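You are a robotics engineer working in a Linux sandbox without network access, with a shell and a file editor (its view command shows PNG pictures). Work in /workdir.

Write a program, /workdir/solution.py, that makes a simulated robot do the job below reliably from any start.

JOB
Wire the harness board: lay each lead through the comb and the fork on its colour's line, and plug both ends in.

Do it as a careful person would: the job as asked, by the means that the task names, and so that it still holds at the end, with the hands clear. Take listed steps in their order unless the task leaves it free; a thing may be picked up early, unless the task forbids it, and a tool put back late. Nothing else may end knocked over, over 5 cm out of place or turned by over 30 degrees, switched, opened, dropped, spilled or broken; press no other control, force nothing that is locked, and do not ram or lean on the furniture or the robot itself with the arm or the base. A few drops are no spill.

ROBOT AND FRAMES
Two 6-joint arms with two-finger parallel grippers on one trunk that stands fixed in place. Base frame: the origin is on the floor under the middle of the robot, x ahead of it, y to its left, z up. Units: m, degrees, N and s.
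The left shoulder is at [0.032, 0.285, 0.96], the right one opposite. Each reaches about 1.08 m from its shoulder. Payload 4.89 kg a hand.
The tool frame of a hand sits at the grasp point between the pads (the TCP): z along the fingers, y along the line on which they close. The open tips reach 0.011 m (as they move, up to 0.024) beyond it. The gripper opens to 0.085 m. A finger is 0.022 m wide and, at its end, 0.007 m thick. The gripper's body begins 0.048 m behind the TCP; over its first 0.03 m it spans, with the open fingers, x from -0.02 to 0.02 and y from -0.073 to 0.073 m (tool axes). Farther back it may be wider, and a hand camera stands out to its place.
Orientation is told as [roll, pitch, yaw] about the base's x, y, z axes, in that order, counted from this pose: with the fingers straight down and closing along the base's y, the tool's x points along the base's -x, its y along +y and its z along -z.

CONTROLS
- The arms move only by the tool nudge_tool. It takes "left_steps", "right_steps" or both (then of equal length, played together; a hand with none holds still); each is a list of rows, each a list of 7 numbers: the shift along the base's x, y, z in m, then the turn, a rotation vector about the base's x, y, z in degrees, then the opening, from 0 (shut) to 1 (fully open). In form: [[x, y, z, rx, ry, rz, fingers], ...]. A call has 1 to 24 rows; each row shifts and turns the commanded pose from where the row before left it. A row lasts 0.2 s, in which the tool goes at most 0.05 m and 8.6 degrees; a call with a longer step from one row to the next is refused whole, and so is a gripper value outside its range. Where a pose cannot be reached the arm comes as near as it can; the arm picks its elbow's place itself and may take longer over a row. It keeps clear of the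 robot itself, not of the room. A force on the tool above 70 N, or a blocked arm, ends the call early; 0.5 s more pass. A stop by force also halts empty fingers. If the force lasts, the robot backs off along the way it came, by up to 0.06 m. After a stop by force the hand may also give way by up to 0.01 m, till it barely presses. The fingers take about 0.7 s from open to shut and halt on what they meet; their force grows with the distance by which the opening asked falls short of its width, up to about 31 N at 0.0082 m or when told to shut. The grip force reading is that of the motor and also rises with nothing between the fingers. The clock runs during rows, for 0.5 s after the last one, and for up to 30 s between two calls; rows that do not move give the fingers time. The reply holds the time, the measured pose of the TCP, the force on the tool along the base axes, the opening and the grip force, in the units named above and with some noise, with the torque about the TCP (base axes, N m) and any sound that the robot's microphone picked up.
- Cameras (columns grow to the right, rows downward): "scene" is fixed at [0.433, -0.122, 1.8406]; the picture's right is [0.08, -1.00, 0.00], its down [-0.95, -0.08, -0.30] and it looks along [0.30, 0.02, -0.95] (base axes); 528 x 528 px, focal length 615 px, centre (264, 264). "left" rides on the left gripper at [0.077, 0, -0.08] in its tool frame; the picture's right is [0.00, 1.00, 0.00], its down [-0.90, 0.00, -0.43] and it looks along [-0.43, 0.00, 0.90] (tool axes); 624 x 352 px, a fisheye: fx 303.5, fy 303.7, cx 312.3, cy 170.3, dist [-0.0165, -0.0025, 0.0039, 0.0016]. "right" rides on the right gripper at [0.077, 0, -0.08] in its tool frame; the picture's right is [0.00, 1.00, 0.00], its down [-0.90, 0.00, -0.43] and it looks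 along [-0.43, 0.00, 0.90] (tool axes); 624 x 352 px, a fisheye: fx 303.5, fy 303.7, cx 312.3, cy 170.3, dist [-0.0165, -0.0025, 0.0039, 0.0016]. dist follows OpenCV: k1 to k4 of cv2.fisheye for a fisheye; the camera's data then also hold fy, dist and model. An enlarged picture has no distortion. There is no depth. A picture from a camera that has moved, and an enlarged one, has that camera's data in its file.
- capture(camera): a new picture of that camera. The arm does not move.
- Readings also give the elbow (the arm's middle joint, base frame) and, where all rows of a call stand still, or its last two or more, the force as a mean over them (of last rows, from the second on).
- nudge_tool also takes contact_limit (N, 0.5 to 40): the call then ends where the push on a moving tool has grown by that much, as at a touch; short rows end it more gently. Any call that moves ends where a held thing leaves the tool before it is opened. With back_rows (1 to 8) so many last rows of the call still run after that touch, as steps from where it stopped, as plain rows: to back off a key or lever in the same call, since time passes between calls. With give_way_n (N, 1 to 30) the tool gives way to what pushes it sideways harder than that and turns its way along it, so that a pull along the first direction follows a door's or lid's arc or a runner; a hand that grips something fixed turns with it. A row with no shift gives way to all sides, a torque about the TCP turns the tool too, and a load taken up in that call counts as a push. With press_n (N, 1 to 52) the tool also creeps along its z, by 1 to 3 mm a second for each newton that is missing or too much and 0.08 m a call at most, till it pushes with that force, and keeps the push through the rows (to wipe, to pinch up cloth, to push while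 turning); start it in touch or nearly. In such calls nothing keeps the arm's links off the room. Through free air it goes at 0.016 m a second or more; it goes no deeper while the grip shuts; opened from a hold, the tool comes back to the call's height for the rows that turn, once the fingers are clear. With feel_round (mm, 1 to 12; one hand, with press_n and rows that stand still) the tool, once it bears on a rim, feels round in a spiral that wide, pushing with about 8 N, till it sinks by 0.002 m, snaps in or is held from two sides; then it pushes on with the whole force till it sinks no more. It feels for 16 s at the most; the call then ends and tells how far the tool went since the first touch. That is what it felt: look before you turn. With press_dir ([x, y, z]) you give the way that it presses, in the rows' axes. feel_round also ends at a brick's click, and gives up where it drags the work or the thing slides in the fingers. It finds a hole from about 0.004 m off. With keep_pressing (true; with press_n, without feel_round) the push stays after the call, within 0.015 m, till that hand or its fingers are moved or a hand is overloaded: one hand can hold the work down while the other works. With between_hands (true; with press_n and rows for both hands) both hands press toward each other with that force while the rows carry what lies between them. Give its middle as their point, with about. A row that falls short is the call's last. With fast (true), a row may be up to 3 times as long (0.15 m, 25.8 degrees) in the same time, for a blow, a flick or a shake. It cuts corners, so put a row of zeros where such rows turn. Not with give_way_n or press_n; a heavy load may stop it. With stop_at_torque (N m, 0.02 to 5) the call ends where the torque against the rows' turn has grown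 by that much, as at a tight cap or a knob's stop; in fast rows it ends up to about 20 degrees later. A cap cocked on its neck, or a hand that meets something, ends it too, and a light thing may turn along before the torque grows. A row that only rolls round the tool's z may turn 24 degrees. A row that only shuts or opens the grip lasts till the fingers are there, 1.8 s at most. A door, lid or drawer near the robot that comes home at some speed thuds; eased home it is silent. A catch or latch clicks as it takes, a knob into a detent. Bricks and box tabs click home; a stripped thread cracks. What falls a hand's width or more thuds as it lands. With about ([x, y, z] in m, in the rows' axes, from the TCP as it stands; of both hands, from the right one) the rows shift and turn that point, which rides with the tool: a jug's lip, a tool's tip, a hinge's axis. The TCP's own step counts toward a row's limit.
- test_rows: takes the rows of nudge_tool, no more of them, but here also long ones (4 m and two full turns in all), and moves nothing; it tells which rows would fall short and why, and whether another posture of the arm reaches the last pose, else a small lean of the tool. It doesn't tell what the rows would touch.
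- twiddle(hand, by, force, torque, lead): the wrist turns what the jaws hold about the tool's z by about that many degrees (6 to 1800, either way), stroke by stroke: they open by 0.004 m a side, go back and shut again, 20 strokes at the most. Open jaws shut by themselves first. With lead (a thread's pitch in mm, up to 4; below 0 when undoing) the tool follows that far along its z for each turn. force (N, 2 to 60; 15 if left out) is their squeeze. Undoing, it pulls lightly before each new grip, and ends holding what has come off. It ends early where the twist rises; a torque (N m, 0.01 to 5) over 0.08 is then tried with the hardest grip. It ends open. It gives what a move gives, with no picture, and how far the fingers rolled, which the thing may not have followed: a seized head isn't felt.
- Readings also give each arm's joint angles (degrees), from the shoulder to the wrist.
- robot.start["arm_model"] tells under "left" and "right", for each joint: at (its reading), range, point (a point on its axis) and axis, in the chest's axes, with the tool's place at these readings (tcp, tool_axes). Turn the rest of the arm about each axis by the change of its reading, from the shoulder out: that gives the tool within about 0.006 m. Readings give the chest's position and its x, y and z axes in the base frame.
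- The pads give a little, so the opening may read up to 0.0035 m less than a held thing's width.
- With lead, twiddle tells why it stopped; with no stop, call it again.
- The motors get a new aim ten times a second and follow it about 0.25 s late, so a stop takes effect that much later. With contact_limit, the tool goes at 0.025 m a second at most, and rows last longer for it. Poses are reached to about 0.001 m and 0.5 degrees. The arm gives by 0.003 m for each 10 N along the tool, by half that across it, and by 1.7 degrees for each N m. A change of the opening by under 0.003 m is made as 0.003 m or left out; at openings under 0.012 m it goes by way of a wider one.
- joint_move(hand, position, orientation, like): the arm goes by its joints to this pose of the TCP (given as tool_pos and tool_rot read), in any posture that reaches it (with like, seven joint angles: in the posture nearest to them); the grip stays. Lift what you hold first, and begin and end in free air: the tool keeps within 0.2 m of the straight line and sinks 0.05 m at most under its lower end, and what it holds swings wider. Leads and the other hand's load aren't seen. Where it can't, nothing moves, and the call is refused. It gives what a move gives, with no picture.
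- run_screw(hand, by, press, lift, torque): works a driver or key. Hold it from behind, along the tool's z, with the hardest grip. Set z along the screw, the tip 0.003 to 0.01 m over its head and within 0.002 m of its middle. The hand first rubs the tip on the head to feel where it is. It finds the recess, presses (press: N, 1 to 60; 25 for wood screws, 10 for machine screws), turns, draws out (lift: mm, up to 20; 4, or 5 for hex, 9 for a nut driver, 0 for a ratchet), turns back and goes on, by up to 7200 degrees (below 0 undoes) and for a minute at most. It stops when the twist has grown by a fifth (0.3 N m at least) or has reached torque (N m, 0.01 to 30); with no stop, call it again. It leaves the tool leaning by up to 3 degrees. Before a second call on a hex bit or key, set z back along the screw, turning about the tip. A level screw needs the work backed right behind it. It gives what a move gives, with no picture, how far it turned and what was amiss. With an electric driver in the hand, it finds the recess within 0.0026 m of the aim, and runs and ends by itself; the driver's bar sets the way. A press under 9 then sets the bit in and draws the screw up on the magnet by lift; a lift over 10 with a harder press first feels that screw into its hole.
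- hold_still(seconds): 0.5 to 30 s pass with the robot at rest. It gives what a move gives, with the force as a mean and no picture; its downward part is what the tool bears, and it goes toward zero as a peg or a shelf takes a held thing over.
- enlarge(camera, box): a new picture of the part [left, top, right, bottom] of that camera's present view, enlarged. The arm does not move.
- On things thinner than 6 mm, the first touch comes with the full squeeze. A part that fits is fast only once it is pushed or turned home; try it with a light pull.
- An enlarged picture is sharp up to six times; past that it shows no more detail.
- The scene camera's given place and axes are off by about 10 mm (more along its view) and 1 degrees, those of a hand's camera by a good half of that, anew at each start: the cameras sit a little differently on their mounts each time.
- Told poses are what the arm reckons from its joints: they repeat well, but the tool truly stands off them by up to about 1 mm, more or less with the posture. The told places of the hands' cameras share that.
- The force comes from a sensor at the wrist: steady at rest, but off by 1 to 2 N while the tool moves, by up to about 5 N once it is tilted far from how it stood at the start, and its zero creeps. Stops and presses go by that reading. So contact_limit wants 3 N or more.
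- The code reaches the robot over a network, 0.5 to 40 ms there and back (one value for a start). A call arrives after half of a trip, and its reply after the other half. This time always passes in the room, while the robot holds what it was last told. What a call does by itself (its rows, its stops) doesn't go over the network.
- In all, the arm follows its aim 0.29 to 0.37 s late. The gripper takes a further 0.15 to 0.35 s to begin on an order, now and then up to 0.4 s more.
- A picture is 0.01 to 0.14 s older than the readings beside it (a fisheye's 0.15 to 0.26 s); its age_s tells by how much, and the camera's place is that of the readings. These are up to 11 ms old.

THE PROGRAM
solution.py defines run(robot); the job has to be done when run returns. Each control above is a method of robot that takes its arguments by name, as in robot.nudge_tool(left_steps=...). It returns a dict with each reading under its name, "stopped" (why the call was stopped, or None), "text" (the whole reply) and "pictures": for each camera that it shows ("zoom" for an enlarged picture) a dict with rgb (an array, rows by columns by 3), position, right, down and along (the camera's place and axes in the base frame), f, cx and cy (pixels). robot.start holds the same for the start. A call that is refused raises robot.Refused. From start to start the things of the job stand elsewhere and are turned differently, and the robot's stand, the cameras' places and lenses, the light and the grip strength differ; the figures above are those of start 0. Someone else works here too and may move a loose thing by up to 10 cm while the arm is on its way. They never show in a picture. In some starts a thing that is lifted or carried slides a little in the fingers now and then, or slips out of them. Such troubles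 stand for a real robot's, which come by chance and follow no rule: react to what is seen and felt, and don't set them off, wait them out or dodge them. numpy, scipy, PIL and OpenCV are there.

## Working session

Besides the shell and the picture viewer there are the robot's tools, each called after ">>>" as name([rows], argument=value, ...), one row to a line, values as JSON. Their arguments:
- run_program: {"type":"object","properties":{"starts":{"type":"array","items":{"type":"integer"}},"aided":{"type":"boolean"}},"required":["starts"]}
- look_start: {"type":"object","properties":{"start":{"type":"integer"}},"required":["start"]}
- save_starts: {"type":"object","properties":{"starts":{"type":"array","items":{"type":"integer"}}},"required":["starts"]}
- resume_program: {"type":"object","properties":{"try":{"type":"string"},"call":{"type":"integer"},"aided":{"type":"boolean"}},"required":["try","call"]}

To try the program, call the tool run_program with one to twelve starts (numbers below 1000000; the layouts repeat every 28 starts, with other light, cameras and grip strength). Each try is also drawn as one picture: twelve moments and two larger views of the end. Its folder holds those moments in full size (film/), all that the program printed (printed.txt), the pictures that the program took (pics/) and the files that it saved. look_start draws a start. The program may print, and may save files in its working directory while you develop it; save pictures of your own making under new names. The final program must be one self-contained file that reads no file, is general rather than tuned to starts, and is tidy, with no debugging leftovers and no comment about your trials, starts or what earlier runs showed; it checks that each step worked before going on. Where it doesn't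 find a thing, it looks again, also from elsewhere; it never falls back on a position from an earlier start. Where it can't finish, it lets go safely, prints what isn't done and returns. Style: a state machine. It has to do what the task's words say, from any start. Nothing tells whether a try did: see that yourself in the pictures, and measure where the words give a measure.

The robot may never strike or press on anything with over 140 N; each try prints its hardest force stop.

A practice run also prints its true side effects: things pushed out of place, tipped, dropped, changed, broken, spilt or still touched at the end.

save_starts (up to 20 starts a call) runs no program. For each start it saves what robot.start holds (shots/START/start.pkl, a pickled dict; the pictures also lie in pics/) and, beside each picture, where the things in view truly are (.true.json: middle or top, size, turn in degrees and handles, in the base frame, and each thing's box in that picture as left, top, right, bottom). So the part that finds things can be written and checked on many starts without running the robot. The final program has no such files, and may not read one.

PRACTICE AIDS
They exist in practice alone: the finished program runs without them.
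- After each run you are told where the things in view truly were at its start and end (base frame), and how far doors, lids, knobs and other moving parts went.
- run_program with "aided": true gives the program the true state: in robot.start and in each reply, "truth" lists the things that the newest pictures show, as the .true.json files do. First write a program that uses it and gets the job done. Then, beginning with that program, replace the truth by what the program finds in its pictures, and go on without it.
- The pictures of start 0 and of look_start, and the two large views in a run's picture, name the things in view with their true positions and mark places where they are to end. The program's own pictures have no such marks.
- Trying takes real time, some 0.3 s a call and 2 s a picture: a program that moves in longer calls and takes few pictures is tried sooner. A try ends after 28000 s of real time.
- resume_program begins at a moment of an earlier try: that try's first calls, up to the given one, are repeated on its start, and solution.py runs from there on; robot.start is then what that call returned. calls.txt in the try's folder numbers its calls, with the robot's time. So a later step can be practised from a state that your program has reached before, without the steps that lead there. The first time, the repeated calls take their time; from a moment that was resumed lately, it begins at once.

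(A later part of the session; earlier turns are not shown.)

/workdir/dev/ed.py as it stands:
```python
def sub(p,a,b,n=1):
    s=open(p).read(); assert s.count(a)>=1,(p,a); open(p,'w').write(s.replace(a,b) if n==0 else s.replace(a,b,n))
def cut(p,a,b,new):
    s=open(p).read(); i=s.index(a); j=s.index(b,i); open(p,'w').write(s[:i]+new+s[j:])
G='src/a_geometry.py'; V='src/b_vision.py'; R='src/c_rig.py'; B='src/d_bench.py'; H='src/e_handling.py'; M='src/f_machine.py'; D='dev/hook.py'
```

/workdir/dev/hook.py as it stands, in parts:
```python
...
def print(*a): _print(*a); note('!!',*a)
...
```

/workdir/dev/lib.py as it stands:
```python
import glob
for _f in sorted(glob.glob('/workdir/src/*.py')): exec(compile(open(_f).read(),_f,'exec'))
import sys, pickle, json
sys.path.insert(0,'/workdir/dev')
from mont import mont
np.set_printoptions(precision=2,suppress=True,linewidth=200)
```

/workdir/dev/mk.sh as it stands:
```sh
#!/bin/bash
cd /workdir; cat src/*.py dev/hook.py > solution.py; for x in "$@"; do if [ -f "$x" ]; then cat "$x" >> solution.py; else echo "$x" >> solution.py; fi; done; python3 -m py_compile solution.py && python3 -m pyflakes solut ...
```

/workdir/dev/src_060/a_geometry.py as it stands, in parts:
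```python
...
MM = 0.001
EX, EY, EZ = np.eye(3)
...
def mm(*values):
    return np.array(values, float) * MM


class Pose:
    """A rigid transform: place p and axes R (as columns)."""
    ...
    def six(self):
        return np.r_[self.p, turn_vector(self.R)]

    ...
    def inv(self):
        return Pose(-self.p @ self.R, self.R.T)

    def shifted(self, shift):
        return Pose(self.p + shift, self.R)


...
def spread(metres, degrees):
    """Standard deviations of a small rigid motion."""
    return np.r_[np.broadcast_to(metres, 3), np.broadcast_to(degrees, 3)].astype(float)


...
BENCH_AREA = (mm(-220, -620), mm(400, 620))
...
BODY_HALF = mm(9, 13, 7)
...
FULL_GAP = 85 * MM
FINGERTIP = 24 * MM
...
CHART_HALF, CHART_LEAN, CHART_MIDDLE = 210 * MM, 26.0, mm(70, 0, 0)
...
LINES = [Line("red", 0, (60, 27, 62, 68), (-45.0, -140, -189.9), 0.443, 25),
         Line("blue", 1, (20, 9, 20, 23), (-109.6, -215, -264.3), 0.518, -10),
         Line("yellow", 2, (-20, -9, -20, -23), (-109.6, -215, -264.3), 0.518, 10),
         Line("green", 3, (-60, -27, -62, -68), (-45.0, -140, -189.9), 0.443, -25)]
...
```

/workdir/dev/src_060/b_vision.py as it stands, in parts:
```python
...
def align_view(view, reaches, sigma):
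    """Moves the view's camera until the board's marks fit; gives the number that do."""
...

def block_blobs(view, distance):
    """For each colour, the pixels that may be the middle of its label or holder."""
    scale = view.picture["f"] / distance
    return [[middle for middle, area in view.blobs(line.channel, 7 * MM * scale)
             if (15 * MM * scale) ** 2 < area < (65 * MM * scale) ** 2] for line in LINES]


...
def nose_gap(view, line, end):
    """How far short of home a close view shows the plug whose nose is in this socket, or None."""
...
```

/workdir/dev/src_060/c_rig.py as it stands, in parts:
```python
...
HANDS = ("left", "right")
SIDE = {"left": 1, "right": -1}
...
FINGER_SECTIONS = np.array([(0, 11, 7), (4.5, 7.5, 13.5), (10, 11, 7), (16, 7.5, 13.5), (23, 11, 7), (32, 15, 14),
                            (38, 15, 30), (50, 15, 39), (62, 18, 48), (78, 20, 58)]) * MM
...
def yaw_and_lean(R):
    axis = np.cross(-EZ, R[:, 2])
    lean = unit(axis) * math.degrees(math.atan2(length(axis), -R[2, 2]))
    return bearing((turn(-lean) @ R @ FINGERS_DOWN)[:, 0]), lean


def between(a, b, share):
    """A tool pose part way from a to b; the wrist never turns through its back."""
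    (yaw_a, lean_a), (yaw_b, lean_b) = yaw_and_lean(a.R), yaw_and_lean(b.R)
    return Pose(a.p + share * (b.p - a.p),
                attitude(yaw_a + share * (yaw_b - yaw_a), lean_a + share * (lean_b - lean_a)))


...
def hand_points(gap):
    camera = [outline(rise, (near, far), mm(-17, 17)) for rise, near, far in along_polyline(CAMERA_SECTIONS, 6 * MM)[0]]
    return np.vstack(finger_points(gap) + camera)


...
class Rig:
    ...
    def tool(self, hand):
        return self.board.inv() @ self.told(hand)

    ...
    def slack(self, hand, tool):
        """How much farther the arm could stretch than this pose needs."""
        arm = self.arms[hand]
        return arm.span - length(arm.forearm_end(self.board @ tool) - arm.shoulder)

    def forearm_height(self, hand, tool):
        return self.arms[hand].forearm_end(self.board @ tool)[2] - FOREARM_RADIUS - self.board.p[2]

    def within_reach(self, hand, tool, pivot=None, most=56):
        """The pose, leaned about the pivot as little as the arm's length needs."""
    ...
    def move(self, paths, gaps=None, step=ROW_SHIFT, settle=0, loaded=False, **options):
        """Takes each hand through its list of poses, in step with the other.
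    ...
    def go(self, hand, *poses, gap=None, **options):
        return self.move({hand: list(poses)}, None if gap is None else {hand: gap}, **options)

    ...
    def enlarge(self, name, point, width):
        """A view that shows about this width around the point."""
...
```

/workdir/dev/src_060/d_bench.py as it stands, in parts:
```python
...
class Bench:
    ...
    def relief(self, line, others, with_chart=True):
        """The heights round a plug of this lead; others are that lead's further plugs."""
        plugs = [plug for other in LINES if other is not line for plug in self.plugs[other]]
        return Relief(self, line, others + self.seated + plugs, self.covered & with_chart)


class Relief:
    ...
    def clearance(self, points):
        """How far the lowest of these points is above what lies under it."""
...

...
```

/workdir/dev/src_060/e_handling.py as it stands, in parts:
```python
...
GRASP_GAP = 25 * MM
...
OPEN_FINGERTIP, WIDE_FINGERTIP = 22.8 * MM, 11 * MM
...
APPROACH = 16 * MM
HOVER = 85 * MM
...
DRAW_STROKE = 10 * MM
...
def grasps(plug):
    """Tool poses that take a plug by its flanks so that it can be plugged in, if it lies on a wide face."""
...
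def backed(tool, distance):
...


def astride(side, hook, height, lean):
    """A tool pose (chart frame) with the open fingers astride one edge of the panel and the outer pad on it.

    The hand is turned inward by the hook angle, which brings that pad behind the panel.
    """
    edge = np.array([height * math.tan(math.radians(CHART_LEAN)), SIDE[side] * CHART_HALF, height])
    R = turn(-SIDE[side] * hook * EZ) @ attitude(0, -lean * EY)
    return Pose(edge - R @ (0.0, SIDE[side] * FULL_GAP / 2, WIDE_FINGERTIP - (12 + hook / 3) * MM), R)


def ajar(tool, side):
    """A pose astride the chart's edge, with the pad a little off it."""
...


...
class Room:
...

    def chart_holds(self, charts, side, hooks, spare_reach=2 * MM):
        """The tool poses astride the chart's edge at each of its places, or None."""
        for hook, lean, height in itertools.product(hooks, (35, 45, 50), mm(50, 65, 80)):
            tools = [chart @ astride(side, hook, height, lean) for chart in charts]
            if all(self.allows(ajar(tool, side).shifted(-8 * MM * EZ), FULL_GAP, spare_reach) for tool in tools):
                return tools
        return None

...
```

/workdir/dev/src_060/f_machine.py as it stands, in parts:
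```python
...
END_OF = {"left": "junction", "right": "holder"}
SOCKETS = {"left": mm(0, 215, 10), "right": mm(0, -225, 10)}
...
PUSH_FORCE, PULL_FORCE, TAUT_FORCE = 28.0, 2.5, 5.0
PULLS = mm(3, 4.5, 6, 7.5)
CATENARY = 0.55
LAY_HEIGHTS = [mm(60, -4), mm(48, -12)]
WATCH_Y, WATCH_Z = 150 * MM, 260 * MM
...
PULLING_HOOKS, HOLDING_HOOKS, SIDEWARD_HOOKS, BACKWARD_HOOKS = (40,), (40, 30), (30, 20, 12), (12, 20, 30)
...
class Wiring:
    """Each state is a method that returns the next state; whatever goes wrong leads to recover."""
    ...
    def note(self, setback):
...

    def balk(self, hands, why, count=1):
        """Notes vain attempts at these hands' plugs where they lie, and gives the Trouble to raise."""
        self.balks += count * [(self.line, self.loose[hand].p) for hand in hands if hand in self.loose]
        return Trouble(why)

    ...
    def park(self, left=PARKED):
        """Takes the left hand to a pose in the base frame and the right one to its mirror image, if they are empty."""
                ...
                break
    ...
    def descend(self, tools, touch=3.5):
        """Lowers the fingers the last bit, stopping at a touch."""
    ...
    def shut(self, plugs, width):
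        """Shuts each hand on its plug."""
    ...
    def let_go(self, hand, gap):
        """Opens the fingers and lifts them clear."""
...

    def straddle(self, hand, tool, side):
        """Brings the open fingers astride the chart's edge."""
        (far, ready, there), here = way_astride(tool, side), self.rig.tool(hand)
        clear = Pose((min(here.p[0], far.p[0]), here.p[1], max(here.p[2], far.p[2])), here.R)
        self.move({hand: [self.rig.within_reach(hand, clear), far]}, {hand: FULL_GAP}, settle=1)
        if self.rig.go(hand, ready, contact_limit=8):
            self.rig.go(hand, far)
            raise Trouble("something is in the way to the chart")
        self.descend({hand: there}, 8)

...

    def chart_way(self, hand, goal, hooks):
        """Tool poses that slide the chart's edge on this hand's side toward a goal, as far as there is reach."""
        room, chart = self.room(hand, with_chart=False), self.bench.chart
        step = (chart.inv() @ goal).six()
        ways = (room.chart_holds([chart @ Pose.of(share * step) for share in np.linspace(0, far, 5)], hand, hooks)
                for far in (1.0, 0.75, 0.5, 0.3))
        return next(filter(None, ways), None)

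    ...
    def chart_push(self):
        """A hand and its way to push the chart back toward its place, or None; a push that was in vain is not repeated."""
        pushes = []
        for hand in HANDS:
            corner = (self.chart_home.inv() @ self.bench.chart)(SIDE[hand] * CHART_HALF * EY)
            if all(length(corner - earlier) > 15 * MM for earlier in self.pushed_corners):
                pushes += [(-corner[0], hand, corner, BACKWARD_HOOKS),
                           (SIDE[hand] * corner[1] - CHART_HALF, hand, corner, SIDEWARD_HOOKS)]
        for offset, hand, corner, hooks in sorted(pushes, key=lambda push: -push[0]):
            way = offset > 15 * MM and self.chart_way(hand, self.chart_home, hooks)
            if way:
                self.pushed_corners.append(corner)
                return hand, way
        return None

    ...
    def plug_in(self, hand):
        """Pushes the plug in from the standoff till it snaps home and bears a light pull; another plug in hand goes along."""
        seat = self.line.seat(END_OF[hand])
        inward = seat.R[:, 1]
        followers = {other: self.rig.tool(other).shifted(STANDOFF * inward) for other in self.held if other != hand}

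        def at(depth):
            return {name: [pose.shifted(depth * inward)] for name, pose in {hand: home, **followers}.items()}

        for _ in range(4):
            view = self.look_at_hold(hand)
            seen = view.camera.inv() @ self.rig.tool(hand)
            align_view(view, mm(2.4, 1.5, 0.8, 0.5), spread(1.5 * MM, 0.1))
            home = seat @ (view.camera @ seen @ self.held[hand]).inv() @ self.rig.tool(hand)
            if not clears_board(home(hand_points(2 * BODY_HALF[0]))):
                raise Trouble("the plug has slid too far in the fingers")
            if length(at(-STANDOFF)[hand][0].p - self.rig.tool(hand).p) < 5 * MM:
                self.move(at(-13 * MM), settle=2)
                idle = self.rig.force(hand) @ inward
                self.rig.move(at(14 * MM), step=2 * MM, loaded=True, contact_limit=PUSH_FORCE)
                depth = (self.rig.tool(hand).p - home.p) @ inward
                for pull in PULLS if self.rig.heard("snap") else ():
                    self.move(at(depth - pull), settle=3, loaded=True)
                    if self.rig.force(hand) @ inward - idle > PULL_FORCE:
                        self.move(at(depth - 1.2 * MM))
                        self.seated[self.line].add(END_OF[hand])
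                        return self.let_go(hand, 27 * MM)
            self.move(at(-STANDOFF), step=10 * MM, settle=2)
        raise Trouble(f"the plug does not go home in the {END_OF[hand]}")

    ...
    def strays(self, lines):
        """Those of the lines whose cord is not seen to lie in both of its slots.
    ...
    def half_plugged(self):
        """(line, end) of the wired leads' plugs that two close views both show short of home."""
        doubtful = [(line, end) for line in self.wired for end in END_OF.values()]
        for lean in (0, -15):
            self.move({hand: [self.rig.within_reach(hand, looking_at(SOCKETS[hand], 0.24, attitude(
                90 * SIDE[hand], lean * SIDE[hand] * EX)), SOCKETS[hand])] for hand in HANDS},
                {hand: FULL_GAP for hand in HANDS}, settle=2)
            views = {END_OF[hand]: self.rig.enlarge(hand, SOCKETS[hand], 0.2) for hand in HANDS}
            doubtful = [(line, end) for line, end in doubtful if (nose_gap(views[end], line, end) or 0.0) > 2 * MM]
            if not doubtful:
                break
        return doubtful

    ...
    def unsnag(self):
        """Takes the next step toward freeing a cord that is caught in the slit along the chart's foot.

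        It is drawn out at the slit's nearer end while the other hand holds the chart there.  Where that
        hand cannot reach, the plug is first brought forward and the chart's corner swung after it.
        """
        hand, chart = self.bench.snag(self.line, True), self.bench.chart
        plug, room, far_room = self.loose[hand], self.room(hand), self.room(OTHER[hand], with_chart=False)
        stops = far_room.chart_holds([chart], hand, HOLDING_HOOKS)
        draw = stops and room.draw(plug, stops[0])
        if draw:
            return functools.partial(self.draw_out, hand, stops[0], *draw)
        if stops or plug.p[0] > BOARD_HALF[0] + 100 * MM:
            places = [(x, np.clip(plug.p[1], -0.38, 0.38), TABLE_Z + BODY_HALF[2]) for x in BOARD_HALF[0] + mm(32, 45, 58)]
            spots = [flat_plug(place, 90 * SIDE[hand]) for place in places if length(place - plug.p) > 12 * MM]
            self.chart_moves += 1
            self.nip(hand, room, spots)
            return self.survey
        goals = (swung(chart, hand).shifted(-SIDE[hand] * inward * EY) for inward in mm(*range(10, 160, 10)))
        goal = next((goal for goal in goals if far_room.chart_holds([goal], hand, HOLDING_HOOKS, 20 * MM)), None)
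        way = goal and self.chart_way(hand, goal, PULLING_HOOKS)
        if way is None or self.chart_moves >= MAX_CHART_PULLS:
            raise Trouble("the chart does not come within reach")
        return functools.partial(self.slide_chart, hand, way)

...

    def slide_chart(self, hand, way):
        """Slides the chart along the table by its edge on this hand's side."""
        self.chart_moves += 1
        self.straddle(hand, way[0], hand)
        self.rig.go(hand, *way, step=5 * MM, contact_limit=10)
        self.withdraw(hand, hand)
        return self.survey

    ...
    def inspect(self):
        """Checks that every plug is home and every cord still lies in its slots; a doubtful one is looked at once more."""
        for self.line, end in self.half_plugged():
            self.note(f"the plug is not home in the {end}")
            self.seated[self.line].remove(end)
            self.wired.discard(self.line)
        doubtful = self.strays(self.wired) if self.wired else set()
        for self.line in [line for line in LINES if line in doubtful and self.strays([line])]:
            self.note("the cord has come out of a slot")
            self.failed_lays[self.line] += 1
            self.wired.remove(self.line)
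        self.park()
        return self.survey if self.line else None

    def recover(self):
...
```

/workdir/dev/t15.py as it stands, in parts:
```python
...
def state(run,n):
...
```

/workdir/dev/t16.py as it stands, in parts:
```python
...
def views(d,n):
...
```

```bash
cd /workdir; cat > dev/e61.py <<'EOF'
exec(open('/workdir/dev/ed.py').read())
sub(V,'''def block_blobs(view, distance):''','''def refined(view):
    """A close view of the sockets, with what is left of its camera's error taken out."""
    align_view(view, mm(2.4, 1.5, 0.8, 0.5), spread(1.5 * MM, 0.1))
    return view


def block_blobs(view, distance):''')
sub(M,'''            align_view(view, mm(2.4, 1.5, 0.8, 0.5), spread(1.5 * MM, 0.1))
            home = seat @ (view.camera @ seen @ self.held[hand]).inv() @ self.rig.tool(hand)
''','''            home = seat @ (refined(view).camera @ seen @ self.held[hand]).inv() @ self.rig.tool(hand)
''')
sub(M,'''            views = {END_OF[hand]: self.rig.enlarge(hand, SOCKETS[hand], 0.2) for hand in HANDS}
            doubtful = [(line, end) for line, end in doubtful if (nose_gap(views[end], line, end) or 0.0) > 2 * MM]
''','''            views = {END_OF[hand]: refined(self.rig.enlarge(hand, SOCKETS[hand], 0.2)) for hand in HANDS}
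            doubtful = [(line, end) for line, end in doubtful if (nose_gap(views[end], line, end) or 0.0) > MAX_NOSE_GAP]
''')
sub(M,'''PULLS = mm(3, 4.5, 6, 7.5)
''','''PULLS = mm(3, 4.5, 6, 7.5)
MAX_NOSE_GAP = 1.6 * MM
''')
sub(M,'''        for self.line, end in self.half_plugged():
            self.note(f"the plug is not home in the {end}")
            self.seated[self.line].remove(end)
            self.wired.discard(self.line)
        doubtful = self.strays(self.wired) if self.wired else set()
        for self.line in [line for line in LINES if line in doubtful and self.strays([line])]:
            self.note("the cord has come out of a slot")
            self.failed_lays[self.line] += 1
            self.wired.remove(self.line)
        self.park()
        return self.survey if self.line else None
''','''        count = len(self.wired)
        for line, end in self.half_plugged():
            self.reject(line, f"the plug is not home in the {end}")
            self.seated[line].remove(end)
        for line in self.strays(self.wired) if self.wired else ():
            if self.strays([line]):
                self.reject(line, "the cord has come out of a slot")
                self.failed_lays[line] += 1
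        self.park()
        return self.survey if len(self.wired) < count else None
''')
sub(M,'''    def balk(self, hands, why, count=1):''','''    def reject(self, line, why):
        """Takes a lead off the list of wired ones."""
        self.line = line
        self.note(why)
        self.wired.discard(line)

    def balk(self, hands, why, count=1):''')
# shut-finger nudge
sub(H,'''def astride(side, hook, height, lean):''','''def astride(side, hook, height, lean, gap):''')
sub(H,'''which brings that pad behind the panel.
''','''which brings that pad behind the panel.
    Shut fingers, which reach farther, stand beside the edge instead.
''')
sub(H,'''    return Pose(edge - R @ (0.0, SIDE[side] * FULL_GAP / 2, WIDE_FINGERTIP - (12 + hook / 3) * MM), R)
''','''    across, tip = (gap / 2, WIDE_FINGERTIP) if gap else (-FINGER_SECTIONS[1, 2], FINGERTIP)
    return Pose(edge - R @ (0.0, SIDE[side] * across, tip - (12 + hook / 3) * MM), R)
''')
sub(H,'''    def chart_holds(self, charts, side, hooks, spare_reach=2 * MM):''','''    def chart_holds(self, charts, side, hooks, gap=FULL_GAP, spare_reach=2 * MM):''')
sub(H,'''astride(side, hook, height, lean) for chart in charts]''','''astride(side, hook, height, lean, gap) for chart in charts]''')
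sub(H,'''.shifted(-8 * MM * EZ), FULL_GAP, spare_reach) for tool in tools)''','''.shifted(-8 * MM * EZ), gap, spare_reach) for tool in tools)''')
sub(M,'''    def straddle(self, hand, tool, side):
        """Brings the open fingers astride the chart's edge."""''','''    def straddle(self, hand, tool, side, gap=FULL_GAP):
        """Brings the fingers to the chart's edge."""''')
sub(M,'''[self.rig.within_reach(hand, clear), far]}, {hand: FULL_GAP}, settle=1)''','''[self.rig.within_reach(hand, clear), far]}, {hand: gap}, settle=1)''')
sub(M,'''    def chart_way(self, hand, goal, hooks):''','''    def chart_way(self, hand, goal, hooks, gap=FULL_GAP):''')
sub(M,'''np.linspace(0, far, 5)], hand, hooks)''','''np.linspace(0, far, 5)], hand, hooks, gap)''')
sub(M,'''        """A hand and its way to push the chart back toward its place, or None; a push that was in vain is not repeated."""''','''        """A hand, its way and its opening to push the chart toward its place, or None; a vain push is not repeated."""''')
sub(M,'''                pushes += [(-corner[0], hand, corner, BACKWARD_HOOKS),
                           (SIDE[hand] * corner[1] - CHART_HALF, hand, corner, SIDEWARD_HOOKS)]
        for offset, hand, corner, hooks in sorted(pushes, key=lambda push: -push[0]):
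            way = offset > 15 * MM and self.chart_way(hand, self.chart_home, hooks)
            if way:
                self.pushed_corners.append(corner)
                return hand, way
''','''                pushes.append((-corner[0], hand, corner, BACKWARD_HOOKS, FULL_GAP))
                pushes += [(SIDE[hand] * corner[1] - CHART_HALF, hand, corner, SIDEWARD_HOOKS, gap) for gap in (FULL_GAP, 0.0)]
        for offset, hand, corner, hooks, gap in sorted(pushes, key=lambda push: -push[0]):
            way = offset > 15 * MM and self.chart_way(hand, self.chart_home, hooks, gap)
            if way:
                self.pushed_corners.append(corner)
                return hand, way, gap
''')
sub(M,'''hand, HOLDING_HOOKS, 20 * MM)), None)''','''hand, HOLDING_HOOKS, spare_reach=20 * MM)), None)''')
sub(M,'''    def slide_chart(self, hand, way):''','''    def slide_chart(self, hand, way, gap=FULL_GAP):''')
sub(M,'''        self.straddle(hand, way[0], hand)
''','''        self.straddle(hand, way[0], hand, gap)
''')
EOF
python3 dev/e61.py; cat > dev/t82.py <<'EOF'
exec(open('/workdir/dev/t15.py').read())
import glob
for run,n in (('060_start31',392),('060_start283',404),('060_start311',455),('060_start313',262),('060_start227',375)):
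    w=state(run,n); w.line=None; w.loose={}; w.pushed_corners=[]
    p=w.chart_push()
    print(run,w.bench.chart.six()[[0,1,5]],p and (p[0],p[2],[ (t.p*1e3).round() for t in (p[1][0],p[1][-1])],yaw_and_lean(p[1][0].R),w.rig.slack(p[0],p[1][0])))
    for hand in HANDS:
        way=w.chart_way(hand,w.chart_home,SIDEWARD_HOOKS,0.0)
        print('    shut',hand,way and ([ (t.p*1e3).round() for t in (way[0],way[-1])],yaw_and_lean(way[0].R),w.rig.slack(hand,way[0])))
EOF
python3 dev/t82.py; grep -n "astride(" src/*.py
```

```text
060_start31 [ 0.25 -0.05  7.33] None
    shut left ([array([251., 172.,  39.]), array([254., 233.,  39.])], (-22.669684632976107, array([-17.34, -41.52,   0.  ])), 0.004658304750726039)
    shut right None
060_start283 [ 0.23 -0.05  4.77] ('right', 0.085, [array([ 256., -215.,   30.]), array([ 239., -157.,   30.])], (34.77495825773547, array([ 25.67, -36.96,   0.  ])), 0.01802248313494037)
    shut left ([array([244., 177.,  39.]), array([257., 235.,  39.])], (-25.22504174226452, array([-19.18, -40.71,   0.  ])), 0.01333674906499327)
    shut right ([array([ 277., -269.,   42.]), array([ 255., -212.,   42.])], (24.77495825773548, array([ 18.86, -40.86,   0.  ])), 0.011479903978947492)
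060_start311 [ 0.24 -0.03  8.27] ('right', 0.085, [array([ 274., -194.,   33.]), array([ 265., -183.,   33.])], (28.266012115034655, array([ 23.68, -44.04,   0.  ])), 0.008422581844163224)
    shut left ([array([233., 195.,  39.]), array([257., 235.,  39.])], (-21.73398788496534, array([-16.66, -41.8 ,   0.  ])), 0.028383148887894283)
    shut right ([array([ 288., -249.,   43.]), array([ 250., -212.,   43.])], (20.266012115034655, array([ 17.32, -46.9 ,   0.  ])), 0.006630380271565373)
060_start313 [  0.23   0.1  -30.94] ('right', 0.085, [array([164., -59.,  49.]), array([ 252., -154.,   49.])], (-18.940148878068282, array([-11.36, -33.11,   0.  ])), 0.08398176425127701)
    shut left None
    shut right ([array([ 140., -108.,   40.]), array([ 244., -208.,   40.])], (-0.9401488780682845, array([ -0.57, -35.  ,   0.  ])), 0.14491988140592849)
060_start227 [ 0.23 -0.04  3.85] ('right', 0.085, [array([ 250., -210.,   30.]), array([ 239., -158.,   30.])], (33.85063882391076, array([ 25.07, -37.37,   0.  ])), 0.023820798271343868)
    shut left ([array([244., 182.,  39.]), array([256., 234.,  39.])], (-26.14936117608924, array([-19.83, -40.39,   0.  ])), 0.0141074080610325)
    shut right ([array([ 274., -262.,   39.]), array([ 260., -211.,   39.])], (33.85063882391075, array([ 27.85, -41.52,   0.  ])), 0.00971440638909149)
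src/e_handling.py:78:def astride(side, hook, height, lean, gap):
src/e_handling.py:95:def way_astride(tool, side):
src/e_handling.py:158:            tools = [chart @ astride(side, hook, height, lean, gap) for chart in charts]
src/e_handling.py:223:        far, ready, there = way_astride(stop, self.hand)
src/f_machine.py:269:        (far, ready, there), here = way_astride(tool, side), self.rig.tool(hand)
```

```bash
cd /workdir; cat > dev/t80.py <<'EOF'
exec(open('/workdir/dev/t15.py').read())
w=state('060_start31',392); w.line=None; w.loose={}
chart=w.bench.chart; print(chart.six(), w.chart_home.six())
room=w.room('right',with_chart=False)
for hook in (12,6,0,-8):
  for lean in (45,50,55):
    out=[]
    for height in mm(25,35,50,65):
        t=ajar(chart@astride('right',hook,height,lean,0.0),'right').shifted(-8*MM*EZ)
        yaw,l=yaw_and_lean(t.R)
        out.append('h%d sl%4.0f fa%4.0f cl%4.0f'%(height*1e3,min(w.rig.slack('right',p) for p in (t,backed(t,.05)))*1e3,w.rig.forearm_height('right',t)*1e3,room.relief.clearance(t(hand_points(0.0)))*1e3))
    print(hook,lean,' | '.join(out))
EOF
python3 dev/t80.py
```

```text
[ 0.25 -0.05 -0.01  0.    0.    7.33] [ 0.23  0.01 -0.01  0.    0.    1.1 ]
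12 45 h25 sl  -3 fa  49 cl  -1 | h35 sl  -7 fa  59 cl   9 | h50 sl -13 fa  74 cl  24 | h65 sl -19 fa  89 cl  39
12 50 h25 sl   2 fa  27 cl  -1 | h35 sl  -1 fa  37 cl   9 | h50 sl  -7 fa  52 cl  24 | h65 sl -13 fa  67 cl  39
12 55 h25 sl   5 fa   4 cl  -6 | h35 sl   1 fa  14 cl   4 | h50 sl  -4 fa  29 cl  19 | h65 sl  -9 fa  44 cl  34
6 45 h25 sl   4 fa  49 cl   0 | h35 sl  -0 fa  59 cl  10 | h50 sl  -6 fa  74 cl  25 | h65 sl -12 fa  89 cl  40
6 50 h25 sl   9 fa  26 cl   0 | h35 sl   6 fa  36 cl  10 | h50 sl   0 fa  51 cl  25 | h65 sl  -6 fa  66 cl  40
6 55 h25 sl  12 fa   3 cl  -4 | h35 sl   9 fa  13 cl   6 | h50 sl   4 fa  28 cl  21 | h65 sl  -2 fa  43 cl  36
0 45 h25 sl   9 fa  49 cl   1 | h35 sl   5 fa  59 cl  11 | h50 sl  -1 fa  74 cl  26 | h65 sl  -7 fa  89 cl  41
0 50 h25 sl  15 fa  26 cl   2 | h35 sl  11 fa  36 cl  12 | h50 sl   6 fa  51 cl  27 | h65 sl  -0 fa  66 cl  42
0 55 h25 sl  18 fa   3 cl  -3 | h35 sl  14 fa  13 cl   7 | h50 sl   9 fa  28 cl  22 | h65 sl   4 fa  43 cl  37
-8 45 h25 sl  13 fa  50 cl   3 | h35 sl   9 fa  60 cl  13 | h50 sl   3 fa  75 cl  28 | h65 sl  -3 fa  90 cl  43
-8 50 h25 sl  19 fa  27 cl   3 | h35 sl  15 fa  37 cl  13 | h50 sl  10 fa  52 cl  28 | h65 sl   4 fa  67 cl  43
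-8 55 h25 sl  22 fa   4 cl  -2 | h35 sl  19 fa  14 cl   8 | h50 sl  14 fa  29 cl  23 | h65 sl   8 fa  44 cl  38
```

```bash
cd /workdir; cat > dev/e62.py <<'EOF'
exec(open('/workdir/dev/ed.py').read())
sub(M,'''                pushes.append((-corner[0], hand, corner, BACKWARD_HOOKS, FULL_GAP))
                pushes += [(SIDE[hand] * corner[1] - CHART_HALF, hand, corner, SIDEWARD_HOOKS, gap) for gap in (FULL_GAP, 0.0)]
''','''                forward, outward = -corner[0], SIDE[hand] * corner[1] - CHART_HALF
                pushes += [(forward, hand, corner, BACKWARD_HOOKS, FULL_GAP),
                           (outward, hand, corner, SIDEWARD_HOOKS, FULL_GAP), (outward, hand, corner, (0,), 0.0)]
''')
EOF
python3 dev/e62.py; python3 dev/t82.py | grep -v shut; awk 'length>125{print FILENAME":"FNR": "length}' src/*.py; cat src/a_geometry.py | sed -n 1,98p
```

```text
060_start31 [ 0.25 -0.05  7.33] ('right', 0.0, [array([ 293., -272.,   46.]), array([ 247., -213.,   46.])], (7.3303153670238865, array([  6.38, -49.59,   0.  ])), 0.006888579531846184)
060_start283 [ 0.23 -0.05  4.77] ('right', 0.085, [array([ 256., -215.,   30.]), array([ 239., -157.,   30.])], (34.77495825773547, array([ 25.67, -36.96,   0.  ])), 0.01802248313494037)
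060_start311 [ 0.24 -0.03  8.27] ('right', 0.085, [array([ 274., -194.,   33.]), array([ 265., -183.,   33.])], (28.266012115034655, array([ 23.68, -44.04,   0.  ])), 0.008422581844163224)
060_start313 [  0.23   0.1  -30.94] ('right', 0.085, [array([164., -59.,  49.]), array([ 252., -154.,   49.])], (-18.940148878068282, array([-11.36, -33.11,   0.  ])), 0.08398176425127701)
060_start227 [ 0.23 -0.04  3.85] ('right', 0.085, [array([ 250., -210.,   30.]), array([ 239., -158.,   30.])], (33.85063882391076, array([ 25.07, -37.37,   0.  ])), 0.023820798271343868)
src/e_handling.py:244: 133
src/f_machine.py:330: 126
src/f_machine.py:722: 137
"""Wires the harness board with two arms.

The board is found with the scene camera and then serves as the target on which
all three cameras are calibrated.  Each lead is taken by both plugs, plugged into
the junction, laid through the comb and its fork, and plugged into its holder.

Board frame: origin in the middle of the board's top face, y along the board
toward the junction, x across it toward the red line, z up.
Plug frame: origin in the middle of the body, y toward the nose, z through the
wide faces.  Lengths are in metres and angles in degrees.
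"""
import collections
import functools
import itertools
import math

import cv2
import numpy as np
from scipy import ndimage, sparse
from scipy.optimize import least_squares
from scipy.sparse.csgraph import dijkstra
from scipy.spatial import ConvexHull, KDTree
from scipy.spatial.transform import Rotation

MM = 0.001
EX, EY, EZ = np.eye(3)


# --------------------------------------------------------------------------
# Geometry
# --------------------------------------------------------------------------

def turn(vector):
    """Rotation matrix of a rotation vector in degrees."""
    return Rotation.from_rotvec(vector, degrees=True).as_matrix()


def turn_vector(matrix):
    return Rotation.from_matrix(matrix).as_rotvec(degrees=True)


def unit(vector):
    return vector / np.maximum(np.linalg.norm(vector, axis=-1, keepdims=True), 1e-12)


def length(vector):
    return float(np.linalg.norm(vector))


def level(vector):
    return vector * (1.0, 1.0, 0.0)


def bearing(vector):
    return math.degrees(math.atan2(vector[1], vector[0]))


def mm(*values):
    return np.array(values, float) * MM


class Pose:
    """A rigid transform: place p and axes R (as columns)."""

    def __init__(self, p=(0.0, 0.0, 0.0), R=np.eye(3)):
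        self.p, self.R = np.array(p, float), np.array(R, float)

    @staticmethod
    def of(six):
        return Pose(six[:3], turn(six[3:]))

    def six(self):
        return np.r_[self.p, turn_vector(self.R)]

    def __matmul__(self, other):
        return Pose(self(other.p), self.R @ other.R)

    def __call__(self, points):
        return np.asarray(points) @ self.R.T + self.p

    def inv(self):
        return Pose(-self.p @ self.R, self.R.T)

    def shifted(self, shift):
        return Pose(self.p + shift, self.R)


def flat_plug(middle, heading):
    """Pose of a plug that lies flat with its nose toward this bearing."""
    return Pose(middle, turn((heading - 90) * EZ))


def spread(metres, degrees):
    """Standard deviations of a small rigid motion."""
    return np.r_[np.broadcast_to(metres, 3), np.broadcast_to(degrees, 3)].astype(float)


def robust_fit(residuals, start, sigma, scale):
```

```bash
cd /workdir; sed -n 186,246p src/e_handling.py; sed -n 328,331p src/f_machine.py; sed -n 720,724p src/f_machine.py
```

```text
            fair &= away >= change
            ranked += [(price, point, heading) for price, point in zip(cost[fair], points[fair])]
        spots = (flat_plug(point, heading) for _, point, heading in sorted(ranked, key=lambda entry: entry[0]))
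        return itertools.islice(filter(self.suits, spots), 60)

    def way_to(self, spot, tool, plug, width):
        """Poses that carry the plug, held by this tool pose, over to the spot and down; or None."""
        held = tool.inv() @ plug
        points = np.vstack([hand_points(width), held(PLUG_CORNERS)])
        for release in releases(spot):
            down = release @ held.inv()
            sunk = ground_z(spot.p) + 0.5 * MM - down(hand_points(width + 8 * MM))[:, 2].min()
            down = down.shifted(np.clip(sunk, 0.0, 5 * MM) * EZ)
            if not self.allows(down, width + 8 * MM):
                continue
            for lift in mm(20, 40, 60, 80, 110):
                a, b = (backed(pose, APPROACH).shifted((lift - APPROACH) * EZ) for pose in (tool, down))
                over = [between(a, b, share) for share in np.linspace(0, 1, 4 + int(length(b.p - a.p) / 0.01))]
                if all(self.relief.clearance(pose(points)) > 8 * MM and self.rig.slack(self.hand, pose) > 0
                       for pose in over):
                    return [backed(tool, APPROACH), a, b, backed(down, APPROACH), down]
        return None

    def way_by_cord(self, spot, tool, plug):
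        """Poses that draw the plug back by its cord, dangle it over to the spot and lower it; or None."""
        down = tool.shifted(spot.p - plug.p)
        down.p[2] = ground_z(down.p) + FINGERTIP + 8 * MM
        if length(spot.p - plug.p) < 40 * MM or not self.allows(down, CORD_GAP):
            return None
        back = tool.shifted(25 * MM * (unit(level(tool.p - plug.p)) + EZ))
        return [back] + [self.rig.within_reach(self.hand, pose.shifted(0.1 * EZ)) for pose in (back, down)] + [down]

    def draw(self, plug, stop):
        """A tool pose that collars the plug and a way to draw it outward, or None.

        Where the way begins, the other hand has to get past to its stop astride the chart's edge.
        """
        far, ready, there = way_astride(stop, self.hand)
        passing = [between(a, b, share) for a, b in ((far, ready), (ready, there)) for share in np.linspace(0, 1, 4)]
        lane, fence = (KDTree(np.vstack([tool(OPEN_HAND) for tool in tools])) for tools in (passing, [stop]))

        def crowding(other, tool):
            return np.sum(other.query(tool(hand_points(COLLAR_GAP)))[0] < 10 * MM)

        holds = [tool for tool in collars(plug) if self.allows(tool, COLLAR_GAP)]
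        ways = [(tool, self.way_out(tool, lean, x))
                for lean, tool, x in itertools.product((0, 12, 24), holds, BOARD_HALF[0] + mm(10, 20, 32))]
        plans = [(crowding(lane, way[0]), tool, way) for tool, way in ways if len(way) > 8]
        for crowd, tool, way in sorted(plans, key=lambda plan: plan[0]):
            if crowd < MAX_CROWDING and all(self.allows(pose, COLLAR_GAP) and crowding(fence, pose) < 10 for pose in way):
                return tool, way
        return None

    def way_out(self, tool, lean, x):
        """Poses, a stroke apart, that lift a collared plug, leaned outward at first, and draw it out along a line at x."""
        outward = SIDE[self.hand] * EY
        first = Pose(tool.p + 10 * MM * EZ, turn(lean * np.cross(EZ, outward)) @ tool.R)
        later = Pose((x, tool.p[1], TABLE_Z + FINGERTIP + 22 * MM), attitude(math.copysign(90, yaw_and_lean(tool.R)[0])))
        return [self.rig.within_reach(self.hand, between(first, later, np.clip(travel / 0.07 - 0.2, 0, 1)).shifted(travel * outward))
                for travel in np.arange(0.0, min(0.28, BENCH_AREA[1][1] - 0.12 - abs(tool.p[1])), DRAW_STROKE)]

    def plug_in(self, hand):
        """Pushes the plug in from the standoff till it snaps home and bears a light pull; another plug in hand goes along."""
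        seat = self.line.seat(END_OF[hand])
        self.move({"left": [self.holding("left", plug) for plug in (above, ready)],
                   "right": [self.holding("right", plug_at(above(BOOT_END) + span * unit(way + 0.25 * EZ), way, 20)),
                             self.trailing([ready(BOOT_END), line.comb - STANDOFF * EY], PIN_HEIGHT + 28 * MM)]}, step=30 * MM, settle=2)
        return self.plug_junction
```

```bash
cd /workdir; cat > dev/e63.py <<'EOF'
exec(open('/workdir/dev/ed.py').read())
sub(H,'''        return [self.rig.within_reach(self.hand, between(first, later, np.clip(travel / 0.07 - 0.2, 0, 1)).shifted(travel * outward))
                for travel in np.arange(0.0, min(0.28, BENCH_AREA[1][1] - 0.12 - abs(tool.p[1])), DRAW_STROKE)]
''','''        travels = np.arange(0.0, min(0.28, BENCH_AREA[1][1] - 0.12 - abs(tool.p[1])), DRAW_STROKE)
        way = [between(first, later, np.clip(travel / 0.07 - 0.2, 0, 1)).shifted(travel * outward) for travel in travels]
        return [self.rig.within_reach(self.hand, pose) for pose in way]
''')
sub(M,'''"""Pushes the plug in from the standoff till it snaps home and bears a light pull; another plug in hand goes along."""''','''"""Pushes the plug in from the standoff till it snaps home and bears a light pull; the other plug goes along."""''')
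sub(M,'''PIN_HEIGHT + 28 * MM)]}, step=30 * MM, settle=2)''','''PIN_HEIGHT + 28 * MM)]},
                  step=30 * MM, settle=2)''')
EOF
python3 dev/e63.py; mkdir -p dev/src_061; cp src/*.py dev/src_061/
cat > dev/x31.py <<'EOF'

_S=int(_os.getcwd().split('start')[-1].split('_')[0])
if _S in (227,367,395,341): SIDEWARD_HOOKS=()
_insp=Wiring.inspect; _done=[False]
def _inspect(s):
    case={314:('left',LINES[3],2.5),315:('right',LINES[0],2.5),316:('left',LINES[2],3.5)}.get(_S)
    if case and not _done[0]:
        _done[0]=True; hand,s.line,mmv=case
        note('!! INJECT half pull',hand,s.line.name)
        seat=s.line.seat(END_OF[hand]); tool,inward=grasps(seat)[0],seat.R[:,1]
        s.move({hand:[backed(tool,HOVER),backed(tool,APPROACH)]},{hand:GRASP_GAP+6*MM},settle=1)
        s.descend({hand:tool}); s.shut({hand:seat},2*BODY_HALF[0])
        for k in range(3,14):
            s.rig.go(hand,tool.shifted(-k*MM*inward),step=2*MM,loaded=True,settle=2)
            if (tool.p-s.rig.tool(hand).p)@inward>mmv*MM: break
        note('   pulled',k,(tool.p-s.rig.tool(hand).p)@inward)
        s.let_go(hand,27*MM); s.line=None; s.park()
    return _insp(s)
Wiring.inspect=_inspect
EOF
bash dev/mk.sh dev/x31.py "ABORT=14" "TMAX=1200"
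```

```text
(no output)
```

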